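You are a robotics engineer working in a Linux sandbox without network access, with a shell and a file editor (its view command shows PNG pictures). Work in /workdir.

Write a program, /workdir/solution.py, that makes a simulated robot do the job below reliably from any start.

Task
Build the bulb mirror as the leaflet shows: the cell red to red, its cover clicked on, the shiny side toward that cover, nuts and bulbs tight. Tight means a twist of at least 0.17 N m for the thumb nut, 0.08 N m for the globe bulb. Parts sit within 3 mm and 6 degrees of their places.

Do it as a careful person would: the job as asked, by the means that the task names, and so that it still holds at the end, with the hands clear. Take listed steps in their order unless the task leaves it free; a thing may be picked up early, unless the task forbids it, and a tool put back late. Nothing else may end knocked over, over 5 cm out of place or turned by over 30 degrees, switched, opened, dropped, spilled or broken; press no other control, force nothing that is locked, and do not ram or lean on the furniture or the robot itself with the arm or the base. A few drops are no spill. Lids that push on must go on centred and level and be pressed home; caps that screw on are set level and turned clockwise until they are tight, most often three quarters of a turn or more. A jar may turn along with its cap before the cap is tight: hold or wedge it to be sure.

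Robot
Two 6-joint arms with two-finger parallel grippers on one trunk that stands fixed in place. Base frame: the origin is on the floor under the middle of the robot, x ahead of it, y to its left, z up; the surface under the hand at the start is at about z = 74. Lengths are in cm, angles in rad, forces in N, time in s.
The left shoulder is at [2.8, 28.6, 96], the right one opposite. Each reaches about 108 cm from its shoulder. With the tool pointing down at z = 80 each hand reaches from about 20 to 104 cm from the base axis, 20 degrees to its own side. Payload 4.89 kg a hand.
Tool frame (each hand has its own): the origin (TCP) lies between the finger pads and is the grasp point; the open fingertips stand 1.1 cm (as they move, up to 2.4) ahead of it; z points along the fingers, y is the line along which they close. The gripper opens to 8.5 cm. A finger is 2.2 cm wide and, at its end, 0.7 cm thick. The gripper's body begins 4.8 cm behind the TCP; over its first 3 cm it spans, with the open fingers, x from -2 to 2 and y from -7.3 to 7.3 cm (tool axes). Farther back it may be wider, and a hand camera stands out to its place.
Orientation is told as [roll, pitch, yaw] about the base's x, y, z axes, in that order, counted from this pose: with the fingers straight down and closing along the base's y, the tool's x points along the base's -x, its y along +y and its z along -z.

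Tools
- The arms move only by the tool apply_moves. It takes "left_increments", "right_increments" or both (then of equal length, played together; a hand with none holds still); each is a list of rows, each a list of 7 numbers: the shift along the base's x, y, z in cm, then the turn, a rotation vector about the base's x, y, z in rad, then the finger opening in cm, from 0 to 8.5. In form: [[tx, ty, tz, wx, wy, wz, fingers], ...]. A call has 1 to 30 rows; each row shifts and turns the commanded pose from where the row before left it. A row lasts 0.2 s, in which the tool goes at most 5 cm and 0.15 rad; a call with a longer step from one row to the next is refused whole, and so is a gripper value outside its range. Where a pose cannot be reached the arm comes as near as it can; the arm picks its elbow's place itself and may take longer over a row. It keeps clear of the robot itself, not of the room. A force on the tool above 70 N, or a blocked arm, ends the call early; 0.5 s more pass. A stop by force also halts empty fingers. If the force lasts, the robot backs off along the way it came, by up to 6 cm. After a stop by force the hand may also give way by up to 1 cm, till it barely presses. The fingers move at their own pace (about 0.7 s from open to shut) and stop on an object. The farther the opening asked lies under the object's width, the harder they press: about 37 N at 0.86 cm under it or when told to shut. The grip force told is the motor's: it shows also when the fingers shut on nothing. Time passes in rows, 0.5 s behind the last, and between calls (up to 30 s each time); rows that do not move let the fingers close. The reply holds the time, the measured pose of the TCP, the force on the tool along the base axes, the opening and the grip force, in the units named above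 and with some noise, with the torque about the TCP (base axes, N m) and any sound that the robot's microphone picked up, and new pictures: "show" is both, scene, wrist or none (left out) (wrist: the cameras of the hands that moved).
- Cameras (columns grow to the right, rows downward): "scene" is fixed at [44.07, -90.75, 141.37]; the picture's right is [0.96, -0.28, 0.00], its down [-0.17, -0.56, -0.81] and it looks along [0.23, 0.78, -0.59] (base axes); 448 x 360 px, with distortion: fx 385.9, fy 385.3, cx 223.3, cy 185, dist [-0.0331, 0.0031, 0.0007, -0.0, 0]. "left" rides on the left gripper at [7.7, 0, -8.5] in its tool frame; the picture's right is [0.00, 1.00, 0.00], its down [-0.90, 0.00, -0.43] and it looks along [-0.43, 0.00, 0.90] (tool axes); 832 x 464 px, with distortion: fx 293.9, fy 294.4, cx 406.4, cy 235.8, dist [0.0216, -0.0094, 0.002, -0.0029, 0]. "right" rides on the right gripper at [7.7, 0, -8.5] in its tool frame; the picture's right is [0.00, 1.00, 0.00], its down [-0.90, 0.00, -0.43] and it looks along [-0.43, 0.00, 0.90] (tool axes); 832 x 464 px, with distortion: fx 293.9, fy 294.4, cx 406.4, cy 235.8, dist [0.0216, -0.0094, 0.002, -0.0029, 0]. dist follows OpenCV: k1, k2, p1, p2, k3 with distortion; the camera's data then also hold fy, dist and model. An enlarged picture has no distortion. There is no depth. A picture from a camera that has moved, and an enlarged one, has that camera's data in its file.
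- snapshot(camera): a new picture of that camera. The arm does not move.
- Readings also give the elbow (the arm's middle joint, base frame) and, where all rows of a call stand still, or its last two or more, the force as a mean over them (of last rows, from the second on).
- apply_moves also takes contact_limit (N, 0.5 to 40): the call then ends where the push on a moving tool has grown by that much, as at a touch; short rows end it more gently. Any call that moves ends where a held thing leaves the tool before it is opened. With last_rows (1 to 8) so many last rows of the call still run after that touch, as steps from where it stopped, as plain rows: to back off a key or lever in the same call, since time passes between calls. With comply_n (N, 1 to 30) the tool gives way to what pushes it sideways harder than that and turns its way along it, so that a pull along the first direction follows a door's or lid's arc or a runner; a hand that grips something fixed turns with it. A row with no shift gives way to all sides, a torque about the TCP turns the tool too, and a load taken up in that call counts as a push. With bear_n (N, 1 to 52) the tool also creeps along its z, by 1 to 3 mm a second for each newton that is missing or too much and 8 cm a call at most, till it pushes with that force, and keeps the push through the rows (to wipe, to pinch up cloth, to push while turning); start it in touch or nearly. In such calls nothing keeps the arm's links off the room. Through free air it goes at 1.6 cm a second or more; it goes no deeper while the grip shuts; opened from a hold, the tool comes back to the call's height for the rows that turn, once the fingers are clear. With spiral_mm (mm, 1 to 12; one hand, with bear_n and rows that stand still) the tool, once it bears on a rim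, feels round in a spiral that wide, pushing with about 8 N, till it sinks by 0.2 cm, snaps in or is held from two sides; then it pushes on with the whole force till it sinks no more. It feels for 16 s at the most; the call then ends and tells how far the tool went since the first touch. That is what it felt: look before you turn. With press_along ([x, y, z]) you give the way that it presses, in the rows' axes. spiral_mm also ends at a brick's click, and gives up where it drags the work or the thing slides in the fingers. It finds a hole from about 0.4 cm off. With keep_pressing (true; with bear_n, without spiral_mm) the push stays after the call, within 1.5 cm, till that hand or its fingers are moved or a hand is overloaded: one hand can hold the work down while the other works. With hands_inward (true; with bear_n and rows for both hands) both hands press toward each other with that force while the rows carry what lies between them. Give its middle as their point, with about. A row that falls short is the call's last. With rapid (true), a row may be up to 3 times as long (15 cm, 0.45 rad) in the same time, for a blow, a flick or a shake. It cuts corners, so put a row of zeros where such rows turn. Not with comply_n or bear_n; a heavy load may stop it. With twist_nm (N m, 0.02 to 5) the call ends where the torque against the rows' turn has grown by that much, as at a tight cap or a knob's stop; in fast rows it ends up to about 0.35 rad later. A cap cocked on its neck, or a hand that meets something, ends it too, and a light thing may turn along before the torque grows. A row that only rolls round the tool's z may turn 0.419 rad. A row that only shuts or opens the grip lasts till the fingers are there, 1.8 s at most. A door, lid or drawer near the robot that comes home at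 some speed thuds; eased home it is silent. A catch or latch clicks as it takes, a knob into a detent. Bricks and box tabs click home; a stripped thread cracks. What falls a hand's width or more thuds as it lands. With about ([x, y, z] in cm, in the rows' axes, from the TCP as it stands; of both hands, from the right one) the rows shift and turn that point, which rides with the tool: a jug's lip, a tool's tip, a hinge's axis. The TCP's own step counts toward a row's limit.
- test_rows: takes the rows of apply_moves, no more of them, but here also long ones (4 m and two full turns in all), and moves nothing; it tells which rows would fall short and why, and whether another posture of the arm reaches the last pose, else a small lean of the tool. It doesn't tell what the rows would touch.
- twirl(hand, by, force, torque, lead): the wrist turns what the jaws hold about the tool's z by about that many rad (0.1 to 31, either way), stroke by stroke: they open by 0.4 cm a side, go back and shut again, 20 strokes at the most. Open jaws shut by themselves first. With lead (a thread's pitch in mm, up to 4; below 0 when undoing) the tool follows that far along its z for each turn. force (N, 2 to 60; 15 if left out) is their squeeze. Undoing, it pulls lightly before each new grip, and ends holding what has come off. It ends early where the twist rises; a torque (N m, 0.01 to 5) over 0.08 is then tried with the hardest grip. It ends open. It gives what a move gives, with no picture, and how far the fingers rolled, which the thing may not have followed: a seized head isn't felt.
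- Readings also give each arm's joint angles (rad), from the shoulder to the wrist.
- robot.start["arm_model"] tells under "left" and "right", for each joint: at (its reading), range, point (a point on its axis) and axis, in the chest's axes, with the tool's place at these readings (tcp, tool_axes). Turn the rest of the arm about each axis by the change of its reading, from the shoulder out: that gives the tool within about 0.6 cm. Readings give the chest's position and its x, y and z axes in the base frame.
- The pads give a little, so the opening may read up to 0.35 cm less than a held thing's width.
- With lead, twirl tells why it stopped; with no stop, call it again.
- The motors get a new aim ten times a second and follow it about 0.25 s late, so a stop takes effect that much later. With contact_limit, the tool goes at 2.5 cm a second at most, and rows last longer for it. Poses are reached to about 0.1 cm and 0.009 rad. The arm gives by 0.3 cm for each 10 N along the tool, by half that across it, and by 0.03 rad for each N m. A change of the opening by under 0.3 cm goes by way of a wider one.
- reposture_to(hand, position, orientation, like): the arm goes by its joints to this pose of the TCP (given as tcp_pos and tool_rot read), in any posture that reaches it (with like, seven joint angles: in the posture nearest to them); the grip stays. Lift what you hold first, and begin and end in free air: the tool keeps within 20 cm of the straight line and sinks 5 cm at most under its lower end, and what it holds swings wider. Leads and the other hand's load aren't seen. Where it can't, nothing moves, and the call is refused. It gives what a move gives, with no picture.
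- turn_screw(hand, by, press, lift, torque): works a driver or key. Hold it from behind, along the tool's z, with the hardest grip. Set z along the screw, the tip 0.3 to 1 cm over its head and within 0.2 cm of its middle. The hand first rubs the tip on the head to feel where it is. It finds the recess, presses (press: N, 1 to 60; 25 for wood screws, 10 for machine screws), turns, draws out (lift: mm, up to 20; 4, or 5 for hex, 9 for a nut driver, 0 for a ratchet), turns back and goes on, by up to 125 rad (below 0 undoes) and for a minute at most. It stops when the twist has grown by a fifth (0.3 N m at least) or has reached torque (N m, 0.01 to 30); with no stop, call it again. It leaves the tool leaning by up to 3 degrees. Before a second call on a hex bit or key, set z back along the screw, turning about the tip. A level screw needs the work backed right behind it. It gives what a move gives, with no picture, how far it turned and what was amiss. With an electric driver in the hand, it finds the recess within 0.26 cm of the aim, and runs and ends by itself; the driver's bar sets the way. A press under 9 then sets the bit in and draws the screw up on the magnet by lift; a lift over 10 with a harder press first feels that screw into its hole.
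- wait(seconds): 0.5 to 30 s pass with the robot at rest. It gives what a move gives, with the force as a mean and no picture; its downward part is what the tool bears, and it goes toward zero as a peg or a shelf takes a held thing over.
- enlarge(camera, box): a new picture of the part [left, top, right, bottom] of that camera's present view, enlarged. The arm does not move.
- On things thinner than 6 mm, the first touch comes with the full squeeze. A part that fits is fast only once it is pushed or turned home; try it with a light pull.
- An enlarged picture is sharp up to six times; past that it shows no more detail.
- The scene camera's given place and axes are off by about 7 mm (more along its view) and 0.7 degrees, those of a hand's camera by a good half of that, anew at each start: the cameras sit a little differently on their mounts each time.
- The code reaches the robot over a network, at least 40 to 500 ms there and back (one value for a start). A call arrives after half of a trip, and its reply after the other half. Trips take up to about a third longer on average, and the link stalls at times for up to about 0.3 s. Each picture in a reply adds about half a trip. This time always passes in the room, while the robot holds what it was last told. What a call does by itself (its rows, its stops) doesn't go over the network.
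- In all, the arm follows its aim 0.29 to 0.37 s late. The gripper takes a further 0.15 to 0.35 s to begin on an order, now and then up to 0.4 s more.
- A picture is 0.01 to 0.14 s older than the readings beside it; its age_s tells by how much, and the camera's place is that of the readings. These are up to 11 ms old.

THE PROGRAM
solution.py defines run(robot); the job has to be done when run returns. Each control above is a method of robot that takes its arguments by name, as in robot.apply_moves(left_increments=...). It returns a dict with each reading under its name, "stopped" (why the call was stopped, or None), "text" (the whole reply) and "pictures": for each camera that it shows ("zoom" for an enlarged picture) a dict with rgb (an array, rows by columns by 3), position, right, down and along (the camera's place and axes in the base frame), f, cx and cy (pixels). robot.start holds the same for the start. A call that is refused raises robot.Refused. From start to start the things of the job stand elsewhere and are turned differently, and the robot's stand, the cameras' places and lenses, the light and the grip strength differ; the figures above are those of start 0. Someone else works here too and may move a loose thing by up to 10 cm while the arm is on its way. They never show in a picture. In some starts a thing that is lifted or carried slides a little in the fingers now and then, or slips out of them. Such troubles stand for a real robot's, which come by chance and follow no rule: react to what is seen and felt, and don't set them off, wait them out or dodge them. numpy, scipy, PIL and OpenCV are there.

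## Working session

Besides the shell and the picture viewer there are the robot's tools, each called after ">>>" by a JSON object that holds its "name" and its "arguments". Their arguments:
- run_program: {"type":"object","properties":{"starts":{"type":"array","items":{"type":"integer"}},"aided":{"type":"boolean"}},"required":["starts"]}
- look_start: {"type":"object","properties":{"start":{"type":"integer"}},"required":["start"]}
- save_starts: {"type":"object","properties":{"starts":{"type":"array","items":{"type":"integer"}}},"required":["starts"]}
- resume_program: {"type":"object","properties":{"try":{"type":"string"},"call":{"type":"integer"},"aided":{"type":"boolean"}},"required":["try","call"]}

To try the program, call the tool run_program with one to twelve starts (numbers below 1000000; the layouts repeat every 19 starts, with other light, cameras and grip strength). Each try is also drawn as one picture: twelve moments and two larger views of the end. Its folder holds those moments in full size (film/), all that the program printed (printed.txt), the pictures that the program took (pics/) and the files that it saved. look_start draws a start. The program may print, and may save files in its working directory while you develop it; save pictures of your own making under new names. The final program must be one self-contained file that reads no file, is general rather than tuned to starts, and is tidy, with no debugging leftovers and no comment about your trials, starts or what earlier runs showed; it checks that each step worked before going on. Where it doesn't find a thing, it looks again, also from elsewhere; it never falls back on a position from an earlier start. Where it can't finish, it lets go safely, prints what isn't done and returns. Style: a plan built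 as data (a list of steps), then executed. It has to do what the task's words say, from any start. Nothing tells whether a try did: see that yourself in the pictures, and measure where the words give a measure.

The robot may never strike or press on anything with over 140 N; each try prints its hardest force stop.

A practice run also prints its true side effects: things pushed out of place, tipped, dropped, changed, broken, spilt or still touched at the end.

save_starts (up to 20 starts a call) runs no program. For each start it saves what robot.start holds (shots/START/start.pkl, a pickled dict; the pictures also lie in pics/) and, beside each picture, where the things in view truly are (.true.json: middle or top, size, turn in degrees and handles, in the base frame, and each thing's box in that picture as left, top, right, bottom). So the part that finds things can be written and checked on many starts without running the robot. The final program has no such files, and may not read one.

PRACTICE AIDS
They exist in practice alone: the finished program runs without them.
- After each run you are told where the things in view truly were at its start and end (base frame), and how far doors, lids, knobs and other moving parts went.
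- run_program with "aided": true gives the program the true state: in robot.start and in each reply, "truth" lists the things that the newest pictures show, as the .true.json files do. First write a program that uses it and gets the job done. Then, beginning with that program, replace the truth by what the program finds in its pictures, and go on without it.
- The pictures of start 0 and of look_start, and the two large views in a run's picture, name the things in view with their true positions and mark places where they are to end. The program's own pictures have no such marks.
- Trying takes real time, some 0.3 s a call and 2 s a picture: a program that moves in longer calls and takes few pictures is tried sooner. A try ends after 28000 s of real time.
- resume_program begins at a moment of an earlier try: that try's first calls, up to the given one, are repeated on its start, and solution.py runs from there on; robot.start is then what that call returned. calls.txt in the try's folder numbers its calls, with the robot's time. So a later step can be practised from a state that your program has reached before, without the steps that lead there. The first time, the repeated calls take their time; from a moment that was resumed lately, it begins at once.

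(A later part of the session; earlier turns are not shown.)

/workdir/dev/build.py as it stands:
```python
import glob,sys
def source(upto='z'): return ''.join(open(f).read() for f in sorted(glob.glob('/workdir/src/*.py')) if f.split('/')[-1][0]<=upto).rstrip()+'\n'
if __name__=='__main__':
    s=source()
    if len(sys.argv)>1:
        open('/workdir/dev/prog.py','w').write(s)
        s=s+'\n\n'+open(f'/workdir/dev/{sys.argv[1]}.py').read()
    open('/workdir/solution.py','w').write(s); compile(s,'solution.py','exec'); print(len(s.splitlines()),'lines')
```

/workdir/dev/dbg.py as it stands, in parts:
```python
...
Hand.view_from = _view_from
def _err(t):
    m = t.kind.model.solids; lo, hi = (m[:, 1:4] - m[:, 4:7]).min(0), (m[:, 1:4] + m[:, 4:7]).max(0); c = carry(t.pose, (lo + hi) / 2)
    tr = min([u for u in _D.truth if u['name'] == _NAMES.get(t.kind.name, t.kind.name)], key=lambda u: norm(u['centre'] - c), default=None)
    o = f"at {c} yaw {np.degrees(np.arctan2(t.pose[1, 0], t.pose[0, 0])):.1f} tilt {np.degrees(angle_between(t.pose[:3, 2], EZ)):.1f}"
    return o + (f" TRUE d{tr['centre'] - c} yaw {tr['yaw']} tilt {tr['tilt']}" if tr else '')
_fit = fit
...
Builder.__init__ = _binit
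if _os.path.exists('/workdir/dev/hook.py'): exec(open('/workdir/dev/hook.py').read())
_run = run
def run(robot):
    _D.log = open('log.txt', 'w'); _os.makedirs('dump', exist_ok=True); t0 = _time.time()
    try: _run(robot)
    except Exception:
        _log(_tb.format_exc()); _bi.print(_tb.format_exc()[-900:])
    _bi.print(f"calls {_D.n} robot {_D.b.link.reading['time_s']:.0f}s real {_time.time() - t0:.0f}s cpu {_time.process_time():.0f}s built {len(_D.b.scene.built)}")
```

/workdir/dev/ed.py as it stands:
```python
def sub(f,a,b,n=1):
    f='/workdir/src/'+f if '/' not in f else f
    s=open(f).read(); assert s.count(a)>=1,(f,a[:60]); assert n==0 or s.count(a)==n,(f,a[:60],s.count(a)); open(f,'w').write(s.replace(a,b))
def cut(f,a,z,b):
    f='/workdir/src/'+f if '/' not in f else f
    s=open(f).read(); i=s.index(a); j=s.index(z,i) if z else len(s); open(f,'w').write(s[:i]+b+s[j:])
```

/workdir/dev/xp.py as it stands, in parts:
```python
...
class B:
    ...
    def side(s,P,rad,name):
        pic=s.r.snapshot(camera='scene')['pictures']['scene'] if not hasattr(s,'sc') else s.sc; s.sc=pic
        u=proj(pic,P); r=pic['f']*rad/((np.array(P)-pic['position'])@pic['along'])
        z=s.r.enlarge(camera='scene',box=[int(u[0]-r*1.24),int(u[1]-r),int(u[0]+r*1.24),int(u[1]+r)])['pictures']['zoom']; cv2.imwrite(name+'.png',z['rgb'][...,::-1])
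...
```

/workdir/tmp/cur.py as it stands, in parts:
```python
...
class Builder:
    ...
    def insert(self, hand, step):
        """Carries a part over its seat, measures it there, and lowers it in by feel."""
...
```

>>> {"name": "run_program", "arguments": {"starts": [2,8,0,13], "aided": true}}

```text
start 2: the program ran to its end; ended at 4 s after 2 calls; force stops 0; side effects: none; picture: runs/011_start2/film.png
truly, at the start (base frame, cm): mirror foot middle [60.5, 7.0, 82.2], turned -90.0 degrees; grooved post middle [62.9, 44.7, 80.0], turned 176.0 degrees; grooved post middle [62.0, 30.7, 80.0], turned 176.0 degrees; mirror panel middle [69.8, 37.3, 79.9], turned -94.0 degrees; light bar middle [50.7, 35.5, 76.7], turned -90.0 degrees; battery cell middle [53.0, -17.8, 75.4], turned -96.0 degrees; battery cover middle [46.7, -3.6, 75.2], turned -29.0 degrees; thumb nut middle [68.7, -12.2, 74.9], turned 70.0 degrees; thumb nut middle [61.8, -7.5, 74.6], turned 84.0 degrees; globe bulb middle [51.2, 8.9, 76.2], turned -116.0 degrees; globe bulb middle [67.7, -20.7, 76.7], turned -86.0 degrees; globe bulb middle [68.8, -1.3, 76.2], turned -175.0 degrees; frame tray middle [60.7, 37.8, 75.7], turned -94.0 degrees; bulb tray middle [59.0, -24.4, 75.0], turned -96.0 degrees; mirror leaflet middle [84.7, 4.8, 87.3], turned -90.0 degrees
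truly, at the end (base frame, cm): mirror foot middle [60.5, 7.0, 82.2], turned -90.0 degrees; grooved post middle [62.9, 44.7, 80.0], turned 176.0 degrees; grooved post middle [62.0, 30.7, 80.0], turned 176.0 degrees; mirror panel middle [69.8, 37.3, 79.9], turned -94.0 degrees; light bar middle [50.7, 35.5, 76.7], turned -90.0 degrees; battery cell middle [53.0, -17.8, 75.4], turned -96.0 degrees; battery cover middle [46.7, -3.6, 75.2], turned -29.0 degrees; thumb nut middle [68.7, -12.2, 74.9], turned 70.0 degrees; thumb nut middle [61.8, -7.5, 74.6], turned 84.0 degrees; globe bulb middle [51.2, 8.9, 76.2], turned -116.0 degrees; globe bulb middle [67.7, -20.7, 76.7], turned -86.0 degrees; globe bulb middle [68.8, -1.3, 76.2], turned -175.0 degrees; bulb tray middle [59.0, -24.4, 75.0], turned -96.0 degrees; mirror leaflet middle [84.7, 4.8, 87.3], turned -90.0 degrees; frame tray middle [60.7, 37.8, 75.7], turned -94.0 degrees
 File "solution.py", line 1984, in run
    builder.prepare(PLAN)
    ~~~~~~~~~~~~~~~^^^^^^
  File "solution.py", line 1963, in prepare
    self.persist("the first look", self.first_look)
    ~~~~~~~~~~~~^^^^^^^^^^^^^^^^^^^^^^^^^^^^^^^^^^^
  File "solution.py", line 1955, in persist
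    return action()
  File "solution.py", line 1528, in first_look
    views = self.overview()
  File "solution.py", line 1520, in overview
    views.append(hand.glance())
                 ~~~~~~~~~~~^^
  File "solution.py", line 1240, in glance
    return self.view_from(self.pose, self.link.call("snapshot", camera=self.side)["pictures"][self.side])
                                     ~~~~~~~~~~~~~~^^^^^^^^^^^^^^^^^^^^^^^^^^^^^^
  File "solution.py", line 2026, in _lcall
    _log(f"{_D.n} t{r['time_s']:.0f} {side[0]} {control} {a.get('box', '')} {_where()}")
                    ~^^^^^^^^^^
KeyError: 'time_s'

calls 2 robot 3s real 4s cpu 1s built 0

start 8: the program ran to its end; ended at 7 s after 4 calls; force stops 0; side effects: none; picture: runs/011_start8/film.png
truly, at the start (base frame, cm): mirror foot middle [64.8, 0.3, 82.2], turned -75.0 degrees; grooved post middle [60.5, 39.6, 80.0], turned -174.0 degrees; grooved post middle [62.0, 25.6, 80.0], turned -174.0 degrees; mirror panel middle [68.6, 33.4, 79.9], turned -84.0 degrees; light bar middle [52.4, 16.5, 76.4], turned -90.0 degrees; battery cell middle [51.9, -20.0, 75.4], turned -90.0 degrees; battery cover middle [42.6, -33.0, 75.2], turned -95.0 degrees; thumb nut middle [46.1, -7.2, 74.6], turned -2.0 degrees; thumb nut middle [55.3, -42.4, 74.6], turned 40.0 degrees; globe bulb middle [81.5, -34.5, 75.2], turned -96.0 degrees; globe bulb middle [59.8, -27.1, 76.7], turned 5.0 degrees; globe bulb middle [43.2, -23.8, 76.2], turned -32.0 degrees; mirror leaflet middle [86.1, 6.7, 87.3], turned -95.0 degrees; frame tray middle [59.4, 32.4, 75.7], turned -84.0 degrees; bulb tray middle [58.5, -26.0, 75.0], turned -90.0 degrees
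truly, at the end (base frame, cm): mirror foot middle [64.8, 0.3, 82.2], turned -75.0 degrees; grooved post middle [60.5, 39.6, 80.0], turned -174.0 degrees; grooved post middle [62.0, 25.6, 80.0], turned -174.0 degrees; mirror panel middle [68.6, 33.4, 79.9], turned -84.0 degrees; light bar middle [52.4, 16.5, 76.4], turned -90.0 degrees; battery cell middle [51.9, -20.0, 75.4], turned -90.0 degrees; battery cover middle [42.6, -33.0, 75.2], turned -95.0 degrees; thumb nut middle [46.1, -7.2, 74.6], turned -2.0 degrees; thumb nut middle [55.3, -42.4, 74.6], turned 40.0 degrees; globe bulb middle [81.5, -34.5, 75.2], turned -96.0 degrees; globe bulb middle [59.8, -27.1, 76.7], turned 5.0 degrees; globe bulb middle [43.2, -23.8, 76.2], turned -32.0 degrees; bulb tray middle [58.5, -26.0, 75.0], turned -90.0 degrees; frame tray middle [59.4, 32.4, 75.7], turned -84.0 degrees
 File "solution.py", line 1984, in run
    builder.prepare(PLAN)
    ~~~~~~~~~~~~~~~^^^^^^
  File "solution.py", line 1963, in prepare
    self.persist("the first look", self.first_look)
    ~~~~~~~~~~~~^^^^^^^^^^^^^^^^^^^^^^^^^^^^^^^^^^^
  File "solution.py", line 1955, in persist
    return action()
  File "solution.py", line 1528, in first_look
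    views = self.overview()
  File "solution.py", line 1520, in overview
    views.append(hand.glance())
                 ~~~~~~~~~~~^^
  File "solution.py", line 1240, in glance
    return self.view_from(self.pose, self.link.call("snapshot", camera=self.side)["pictures"][self.side])
                                     ~~~~~~~~~~~~~~^^^^^^^^^^^^^^^^^^^^^^^^^^^^^^
  File "solution.py", line 2026, in _lcall
    _log(f"{_D.n} t{r['time_s']:.0f} {side[0]} {control} {a.get('box', '')} {_where()}")
                    ~^^^^^^^^^^
KeyError: 'time_s'

calls 4 robot 7s real 9s cpu 1s built 0

start 0: the program ran to its end; ended at 4 s after 2 calls; force stops 0; side effects: none; picture: runs/011_start0/film.png
truly, at the start (base frame, cm): mirror foot middle [78.2, -7.2, 82.2], turned -81.0 degrees; grooved post middle [70.4, 29.6, 80.0], turned 176.0 degrees; grooved post middle [69.4, 15.6, 80.0], turned 176.0 degrees; mirror panel middle [77.3, 22.0, 79.9], turned -94.0 degrees; light bar middle [73.8, 38.4, 76.0], turned 7.0 degrees; battery cell middle [61.9, -30.0, 75.4], turned -90.0 degrees; battery cover middle [67.3, -42.9, 75.7], turned 64.0 degrees; thumb nut middle [83.5, -23.7, 74.6], turned -27.0 degrees; thumb nut middle [53.7, -39.6, 74.6], turned -7.0 degrees; globe bulb middle [62.1, -3.0, 76.2], turned -156.0 degrees; globe bulb middle [63.2, -15.2, 76.2], turned -21.0 degrees; globe bulb middle [78.5, -54.1, 76.2], turned 57.0 degrees; bulb tray middle [68.5, -36.0, 75.0], turned -90.0 degrees; frame tray middle [68.1, 22.7, 75.7], turned -94.0 degrees
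truly, at the end (base frame, cm): mirror foot middle [78.2, -7.2, 82.2], turned -81.0 degrees; grooved post middle [70.4, 29.6, 80.0], turned 176.0 degrees; grooved post middle [69.4, 15.6, 80.0], turned 176.0 degrees; mirror panel middle [77.3, 22.0, 79.9], turned -94.0 degrees; light bar middle [73.8, 38.4, 76.0], turned 7.0 degrees; battery cell middle [61.9, -30.0, 75.4], turned -90.0 degrees; battery cover middle [67.3, -42.9, 75.7], turned 64.0 degrees; thumb nut middle [83.5, -23.7, 74.6], turned -27.0 degrees; thumb nut middle [53.7, -39.6, 74.6], turned -7.0 degrees; globe bulb middle [62.1, -3.0, 76.2], turned -156.0 degrees; globe bulb middle [63.2, -15.2, 76.2], turned -21.0 degrees; globe bulb middle [78.5, -54.1, 76.2], turned 57.0 degrees; bulb tray middle [68.5, -36.0, 75.0], turned -90.0 degrees
 File "solution.py", line 1984, in run
    builder.prepare(PLAN)
    ~~~~~~~~~~~~~~~^^^^^^
  File "solution.py", line 1963, in prepare
    self.persist("the first look", self.first_look)
    ~~~~~~~~~~~~^^^^^^^^^^^^^^^^^^^^^^^^^^^^^^^^^^^
  File "solution.py", line 1955, in persist
    return action()
  File "solution.py", line 1528, in first_look
    views = self.overview()
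  File "solution.py", line 1520, in overview
    views.append(hand.glance())
                 ~~~~~~~~~~~^^
  File "solution.py", line 1240, in glance
    return self.view_from(self.pose, self.link.call("snapshot", camera=self.side)["pictures"][self.side])
                                     ~~~~~~~~~~~~~~^^^^^^^^^^^^^^^^^^^^^^^^^^^^^^
  File "solution.py", line 2026, in _lcall
    _log(f"{_D.n} t{r['time_s']:.0f} {side[0]} {control} {a.get('box', '')} {_where()}")
                    ~^^^^^^^^^^
KeyError: 'time_s'

calls 2 robot 3s real 6s cpu 1s built 0

start 13: the program ran to its end; ended at 6 s after 4 calls; force stops 0; side effects: none; picture: runs/011_start13/film.png
truly, at the start (base frame, cm): mirror foot middle [65.3, 11.1, 82.2], turned 86.0 degrees; grooved post middle [60.7, 49.1, 80.0], turned -174.0 degrees; grooved post middle [62.0, 35.2, 80.0], turned -174.0 degrees; mirror panel middle [68.7, 42.8, 79.9], turned -84.0 degrees; light bar middle [52.2, 20.0, 76.1], turned -100.0 degrees; battery cell middle [52.1, -9.4, 75.4], turned -88.0 degrees; battery cover middle [54.8, -37.3, 75.2], turned 169.0 degrees; thumb nut middle [49.7, 0.9, 74.6], turned -9.0 degrees; thumb nut middle [80.9, -29.4, 74.6], turned -132.0 degrees; globe bulb middle [43.3, -23.9, 76.2], turned -171.0 degrees; globe bulb middle [52.3, -17.4, 76.7], turned 84.0 degrees; globe bulb middle [47.7, -6.6, 75.8], turned -83.0 degrees; bulb tray middle [59.0, -15.1, 75.0], turned -88.0 degrees; frame tray middle [59.5, 42.0, 75.7], turned -84.0 degrees; mirror leaflet middle [85.8, 8.4, 87.3], turned -91.0 degrees
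truly, at the end (base frame, cm): mirror foot middle [65.3, 11.1, 82.2], turned 86.0 degrees; grooved post middle [60.7, 49.1, 80.0], turned -174.0 degrees; grooved post middle [62.0, 35.2, 80.0], turned -174.0 degrees; mirror panel middle [68.7, 42.8, 79.9], turned -84.0 degrees; light bar middle [52.2, 20.0, 76.1], turned -100.0 degrees; battery cell middle [52.1, -9.4, 75.4], turned -88.0 degrees; battery cover middle [54.8, -37.3, 75.2], turned 169.0 degrees; thumb nut middle [49.7, 0.9, 74.6], turned -9.0 degrees; thumb nut middle [80.9, -29.4, 74.6], turned -132.0 degrees; globe bulb middle [43.3, -23.9, 76.2], turned -171.0 degrees; globe bulb middle [52.3, -17.4, 76.7], turned 84.0 degrees; globe bulb middle [47.7, -6.6, 75.8], turned -83.0 degrees; bulb tray middle [59.0, -15.1, 75.0], turned -88.0 degrees; frame tray middle [59.5, 42.0, 75.7], turned -84.0 degrees
 File "solution.py", line 1984, in run
    builder.prepare(PLAN)
    ~~~~~~~~~~~~~~~^^^^^^
  File "solution.py", line 1963, in prepare
    self.persist("the first look", self.first_look)
    ~~~~~~~~~~~~^^^^^^^^^^^^^^^^^^^^^^^^^^^^^^^^^^^
  File "solution.py", line 1955, in persist
    return action()
  File "solution.py", line 1528, in first_look
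    views = self.overview()
  File "solution.py", line 1520, in overview
    views.append(hand.glance())
                 ~~~~~~~~~~~^^
  File "solution.py", line 1240, in glance
    return self.view_from(self.pose, self.link.call("snapshot", camera=self.side)["pictures"][self.side])
                                     ~~~~~~~~~~~~~~^^^^^^^^^^^^^^^^^^^^^^^^^^^^^^
  File "solution.py", line 2026, in _lcall
    _log(f"{_D.n} t{r['time_s']:.0f} {side[0]} {control} {a.get('box', '')} {_where()}")
                    ~^^^^^^^^^^
KeyError: 'time_s'

calls 4 robot 5s real 8s cpu 1s built 0
```

```bash
cd /workdir; python - <<'E'
import sys; sys.path.insert(0,'/workdir/dev')
from ed import *
f='/workdir/dev/dbg.py'
sub(f,"""t{r['time_s']:.0f} {side[0]} {control}""","""{side[0]} {control}""")
sub(f,"""def _err(t):
""","""def _err(t):
    try: return _err2(t)
    except Exception as e: return repr(e)
def _err2(t):
""")
sub(f,"_tb.format_exc()[-900:]","_tb.format_exc()[-400:]")
E
python dev/build.py dbg; cat runs/011_start8/log.txt | head -4; cat tmp/f1.txt | grep -v "cost 0"
```

```text
2087 lines
1 t4 l 15r  [45.73, 44.13, 112.17] e0.34/0.005 F[0.1, -0.1, -0.6] M[0.05, 0.02, 0.02] w8.53/0.0 j-0.382 first_look>overview>travel  
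2 t5 l 3r  [45.73, 44.15, 112.18] e0.36/0.005 F[0.4, -0.1, 0.6] M[-0.01, -0.01, -0.01] w8.53/0.2 j-0.382 travel>settle>rest  
3 t7 l 2r  [46.04, 43.98, 111.97] e0.05/0.007 F[-0.3, -0.1, 0.9] M[-0.01, 0.0, 0.02] w8.53/0.1 j-0.363 travel>settle>slide  
Traceback (most recent call last):
```

>>> {"name": "run_program", "arguments": {"starts": [2,8,0,13], "aided": true}}

```text
start 2: the program ran to its end; ended at 842 s after 326 calls; force stops 0; side effects: mi nut1 is still touched; picture: runs/012_start2/film.png
truly, at the start (base frame, cm): mirror foot middle [60.5, 7.0, 82.2], turned -90.0 degrees; grooved post middle [62.9, 44.7, 80.0], turned 176.0 degrees; grooved post middle [62.0, 30.7, 80.0], turned 176.0 degrees; mirror panel middle [69.8, 37.3, 79.9], turned -94.0 degrees; light bar middle [50.7, 35.5, 76.7], turned -90.0 degrees; battery cell middle [53.0, -17.8, 75.4], turned -96.0 degrees; battery cover middle [46.7, -3.6, 75.2], turned -29.0 degrees; thumb nut middle [68.7, -12.2, 74.9], turned 70.0 degrees; thumb nut middle [61.8, -7.5, 74.6], turned 84.0 degrees; globe bulb middle [51.2, 8.9, 76.2], turned -116.0 degrees; globe bulb middle [67.7, -20.7, 76.7], turned -86.0 degrees; globe bulb middle [68.8, -1.3, 76.2], turned -175.0 degrees; frame tray middle [60.7, 37.8, 75.7], turned -94.0 degrees; bulb tray middle [59.0, -24.4, 75.0], turned -96.0 degrees; mirror leaflet middle [84.7, 4.8, 87.3], turned -90.0 degrees
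truly, at the end (base frame, cm): mirror foot middle [60.4, 6.9, 82.2], turned -90.0 degrees; grooved post middle [62.4, 16.7, 81.7], turned -90.0 degrees; grooved post middle [62.4, -3.0, 81.7], turned 90.0 degrees; mirror panel middle [62.4, 6.7, 81.6], turned -90.0 degrees; light bar middle [62.4, 6.8, 88.8], turned -90.0 degrees; battery cell middle [58.0, 6.9, 77.3], turned -91.0 degrees; battery cover middle [58.0, 6.9, 77.5], turned -90.0 degrees; thumb nut middle [68.8, -12.2, 74.9], turned 72.0 degrees; thumb nut middle [62.8, -3.1, 91.0], turned 92.0 degrees; globe bulb middle [51.2, 8.9, 76.2], turned -116.0 degrees; globe bulb middle [67.9, -20.7, 76.7], turned -86.0 degrees; globe bulb middle [68.8, -1.3, 76.2], turned -175.0 degrees; mirror leaflet middle [84.7, 4.8, 87.3], turned -90.0 degrees; bulb tray middle [59.1, -24.5, 75.0], turned -96.0 degrees; frame tray middle [60.7, 37.8, 75.7], turned -94.0 degrees
[59] The cell stopped 1.4 cm short of its seat.
[100] The cover stopped 0.1 cm short of its seat.
[201] The panel is 0.38 cm and 2 degrees off its seat.
[217] The panel is 0.44 cm and 3 degrees off its seat.
[236] The panel is 0.25 cm and 2 degrees off its seat.
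[296] The nut stopped 0.7 cm short of its seat.
[304] The nut stopped 0.8 cm short of its seat.
[310] The nut stopped 0.8 cm short of its seat.
[318] The nut stopped 0.7 cm short of its seat.
[326] The nut stopped 0.7 cm short of its seat.
                         ~~~~~~~~~~~^^^^^^
  File "solution.py", line 1872, in put_in
    self.insert(hand, step)
    ~~~~~~~~~~~^^^^^^^^^^^^
  File "solution.py", line 1800, in insert
    print(f"The {kind.name} stopped {left():.1f} cm short of its seat.")
    ~~~~~^^^^^^^^^^^^^^^^^^^^^^^^^^^^^^^^^^^^^^^^^^^^^^^^^^^^^^^^^^^^^^^
  File "<string>", line 18, in print
RuntimeError: too many troubles

calls 326 robot 842s real 1093s cpu 117s built 7

start 8: the program ran to its end; ended at 213 s after 85 calls; force stops 0; side effects: none; picture: runs/012_start8/film.png
truly, at the start (base frame, cm): mirror foot middle [64.8, 0.3, 82.2], turned -75.0 degrees; grooved post middle [60.5, 39.6, 80.0], turned -174.0 degrees; grooved post middle [62.0, 25.6, 80.0], turned -174.0 degrees; mirror panel middle [68.6, 33.4, 79.9], turned -84.0 degrees; light bar middle [52.4, 16.5, 76.4], turned -90.0 degrees; battery cell middle [51.9, -20.0, 75.4], turned -90.0 degrees; battery cover middle [42.6, -33.0, 75.2], turned -95.0 degrees; thumb nut middle [46.1, -7.2, 74.6], turned -2.0 degrees; thumb nut middle [55.3, -42.4, 74.6], turned 40.0 degrees; globe bulb middle [81.5, -34.5, 75.2], turned -96.0 degrees; globe bulb middle [59.8, -27.1, 76.7], turned 5.0 degrees; globe bulb middle [43.2, -23.8, 76.2], turned -32.0 degrees; mirror leaflet middle [86.1, 6.7, 87.3], turned -95.0 degrees; frame tray middle [59.4, 32.4, 75.7], turned -84.0 degrees; bulb tray middle [58.5, -26.0, 75.0], turned -90.0 degrees
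truly, at the end (base frame, cm): mirror foot middle [64.8, 0.3, 82.2], turned -75.0 degrees; grooved post middle [60.5, 39.6, 80.0], turned -174.0 degrees; grooved post middle [62.0, 25.6, 80.0], turned -174.0 degrees; mirror panel middle [68.6, 33.4, 79.9], turned -84.0 degrees; light bar middle [52.4, 16.5, 76.4], turned -90.0 degrees; battery cell middle [52.2, -20.0, 75.4], turned -90.0 degrees; battery cover middle [42.6, -33.0, 75.2], turned -95.0 degrees; thumb nut middle [46.1, -7.2, 74.6], turned -2.0 degrees; thumb nut middle [55.3, -42.4, 74.6], turned 40.0 degrees; globe bulb middle [81.5, -34.5, 75.2], turned -96.0 degrees; globe bulb middle [60.1, -27.1, 76.7], turned 5.0 degrees; globe bulb middle [43.2, -23.8, 76.2], turned -32.0 degrees; bulb tray middle [58.8, -26.0, 75.0], turned -90.0 degrees; frame tray middle [59.4, 32.4, 75.7], turned -84.0 degrees; mirror leaflet middle [86.1, 6.7, 87.3], turned -95.0 degrees
[61] The cell cannot go in as it lies; it is set down elsewhere first.
[71] At the cell, red end to the red plate: the fingers did not close on the cell as they should.
[73] The cell cannot go in as it lies; it is set down elsewhere first.
[73] At the cell, red end to the red plate: the fingers cannot get at the cell.
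[77] The cell cannot go in as it lies; it is set down elsewhere first.
[77] At the cell, red end to the red plate: the fingers cannot get at the cell.
[81] The cell cannot go in as it lies; it is set down elsewhere first.
[81] At the cell, red end to the red plate: the fingers cannot get at the cell.
[85] The cell cannot go in as it lies; it is set down elsewhere first.
[85] At the cell, red end to the red plate: the fingers cannot get at the cell.
rm(step)
    ~~~~~~~~~~~~~~~^^^^^^
  File "solution.py", line 1966, in perform
    hand, part = self.persist(step.name, lambda: self.put_in(step))
                 ~~~~~~~~~~~~^^^^^^^^^^^^^^^^^^^^^^^^^^^^^^^^^^^^^^
  File "solution.py", line 1957, in persist
    print(f"At {name}: {trouble}.")
    ~~~~~^^^^^^^^^^^^^^^^^^^^^^^^^^
  File "<string>", line 18, in print
RuntimeError: too many troubles

calls 85 robot 212s real 291s cpu 57s built 1

start 0: the program ran to its end; ended at 603 s after 292 calls; force stops 0; side effects: none; picture: runs/012_start0/film.png
truly, at the start (base frame, cm): mirror foot middle [78.2, -7.2, 82.2], turned -81.0 degrees; grooved post middle [70.4, 29.6, 80.0], turned 176.0 degrees; grooved post middle [69.4, 15.6, 80.0], turned 176.0 degrees; mirror panel middle [77.3, 22.0, 79.9], turned -94.0 degrees; light bar middle [73.8, 38.4, 76.0], turned 7.0 degrees; battery cell middle [61.9, -30.0, 75.4], turned -90.0 degrees; battery cover middle [67.3, -42.9, 75.7], turned 64.0 degrees; thumb nut middle [83.5, -23.7, 74.6], turned -27.0 degrees; thumb nut middle [53.7, -39.6, 74.6], turned -7.0 degrees; globe bulb middle [62.1, -3.0, 76.2], turned -156.0 degrees; globe bulb middle [63.2, -15.2, 76.2], turned -21.0 degrees; globe bulb middle [78.5, -54.1, 76.2], turned 57.0 degrees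; bulb tray middle [68.5, -36.0, 75.0], turned -90.0 degrees; frame tray middle [68.1, 22.7, 75.7], turned -94.0 degrees
truly, at the end (base frame, cm): mirror foot middle [78.2, -7.1, 82.2], turned -82.0 degrees; grooved post middle [78.8, 2.9, 81.7], turned -81.0 degrees; grooved post middle [81.6, -16.5, 81.7], turned 96.0 degrees; mirror panel middle [80.2, -6.8, 81.6], turned -81.0 degrees; light bar middle [73.8, 38.4, 76.0], turned 7.0 degrees; battery cell middle [75.9, -7.5, 77.3], turned -81.0 degrees; battery cover middle [75.8, -7.5, 77.5], turned 99.0 degrees; thumb nut middle [83.5, -23.7, 74.6], turned -27.0 degrees; thumb nut middle [53.7, -39.6, 74.6], turned -7.0 degrees; globe bulb middle [62.1, -3.0, 76.2], turned -156.0 degrees; globe bulb middle [63.2, -15.2, 76.2], turned -21.0 degrees; globe bulb middle [78.5, -54.1, 76.2], turned 57.0 degrees; mirror leaflet middle [96.4, -9.3, 87.3], turned -90.0 degrees; frame tray middle [68.1, 22.7, 75.7], turned -94.0 degrees
[74] The cell stopped 1.4 cm short of its seat.
[82] The cell stopped 1.5 cm short of its seat.
[127] The cover stopped 1.6 cm short of its seat.
[231] The panel stopped 11.1 cm short of its seat.
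[240] The panel stopped 11.1 cm short of its seat.
[253] The panel stopped 11.1 cm short of its seat.
[261] The panel stopped 11.0 cm short of its seat.
[267] At the panel, shiny side to the cover: it is not clear how the panel sits in the fingers.
[274] The panel stopped 11.2 cm short of its seat.
[292] The panel is 0.46 cm and 2 degrees off its seat.
self.put_in(step))
                                                 ~~~~~~~~~~~^^^^^^
  File "solution.py", line 1882, in put_in
    print(f"The {kind.name} is {distance:.2f} cm and {np.degrees(angle):.0f} degrees off its seat.")
    ~~~~~^^^^^^^^^^^^^^^^^^^^^^^^^^^^^^^^^^^^^^^^^^^^^^^^^^^^^^^^^^^^^^^^^^^^^^^^^^^^^^^^^^^^^^^^^^^
  File "<string>", line 18, in print
RuntimeError: too many troubles

calls 292 robot 602s real 850s cpu 82s built 5

start 13: the program ran to its end; ended at 1699 s after 971 calls; force stops 0; side effects: none; picture: runs/012_start13/film.png
truly, at the start (base frame, cm): mirror foot middle [65.3, 11.1, 82.2], turned 86.0 degrees; grooved post middle [60.7, 49.1, 80.0], turned -174.0 degrees; grooved post middle [62.0, 35.2, 80.0], turned -174.0 degrees; mirror panel middle [68.7, 42.8, 79.9], turned -84.0 degrees; light bar middle [52.2, 20.0, 76.1], turned -100.0 degrees; battery cell middle [52.1, -9.4, 75.4], turned -88.0 degrees; battery cover middle [54.8, -37.3, 75.2], turned 169.0 degrees; thumb nut middle [49.7, 0.9, 74.6], turned -9.0 degrees; thumb nut middle [80.9, -29.4, 74.6], turned -132.0 degrees; globe bulb middle [43.3, -23.9, 76.2], turned -171.0 degrees; globe bulb middle [52.3, -17.4, 76.7], turned 84.0 degrees; globe bulb middle [47.7, -6.6, 75.8], turned -83.0 degrees; bulb tray middle [59.0, -15.1, 75.0], turned -88.0 degrees; frame tray middle [59.5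, 42.0, 75.7], turned -84.0 degrees; mirror leaflet middle [85.8, 8.4, 87.3], turned -91.0 degrees
truly, at the end (base frame, cm): mirror foot middle [65.3, 11.2, 82.2], turned 85.0 degrees; grooved post middle [62.4, 1.6, 81.7], turned 84.0 degrees; grooved post middle [64.2, 21.2, 81.7], turned -95.0 degrees; mirror panel middle [63.3, 11.5, 81.6], turned 85.0 degrees; light bar middle [63.3, 11.3, 88.8], turned -95.0 degrees; thumb nut middle [64.2, 21.4, 89.6], turned -71.0 degrees; thumb nut middle [62.4, 1.4, 89.6], turned -136.0 degrees; globe bulb middle [43.3, -23.9, 76.2], turned -171.0 degrees; globe bulb middle [52.3, -17.4, 76.7], turned 84.0 degrees; globe bulb middle [47.7, -6.6, 75.8], turned -83.0 degrees; frame tray middle [59.5, 41.9, 75.7], turned -84.0 degrees; bulb tray middle [59.0, -15.1, 75.0], turned -88.0 degrees
[62] The cell is not where it was.
[86] The cell is not where it was.
[242] The post stopped 14.0 cm short of its seat.
[298] The panel is 0.25 cm and 0 degrees off its seat.
[317] The panel is 0.21 cm and 1 degrees off its seat.
[354] The light bar stopped 3.0 cm short of its seat.
[683] The nut stopped 0.6 cm short of its seat.
[948] The bulb is not where it was.
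[964] One view is left out: there is no free way for the right hand.
[971] One view is left out: there is no free way for the left hand.
 1634, in choose_part
    self.survey()
    ~~~~~~~~~~~^^
  File "solution.py", line 1576, in survey
    atlas = self.scene.chart(self.overview())
                             ~~~~~~~~~~~~~^^
  File "solution.py", line 1522, in overview
    print(f"One view is left out: {trouble}.")
    ~~~~~^^^^^^^^^^^^^^^^^^^^^^^^^^^^^^^^^^^^^
  File "<string>", line 18, in print
RuntimeError: too many troubles

calls 971 robot 1698s real 2675s cpu 208s built 9
```

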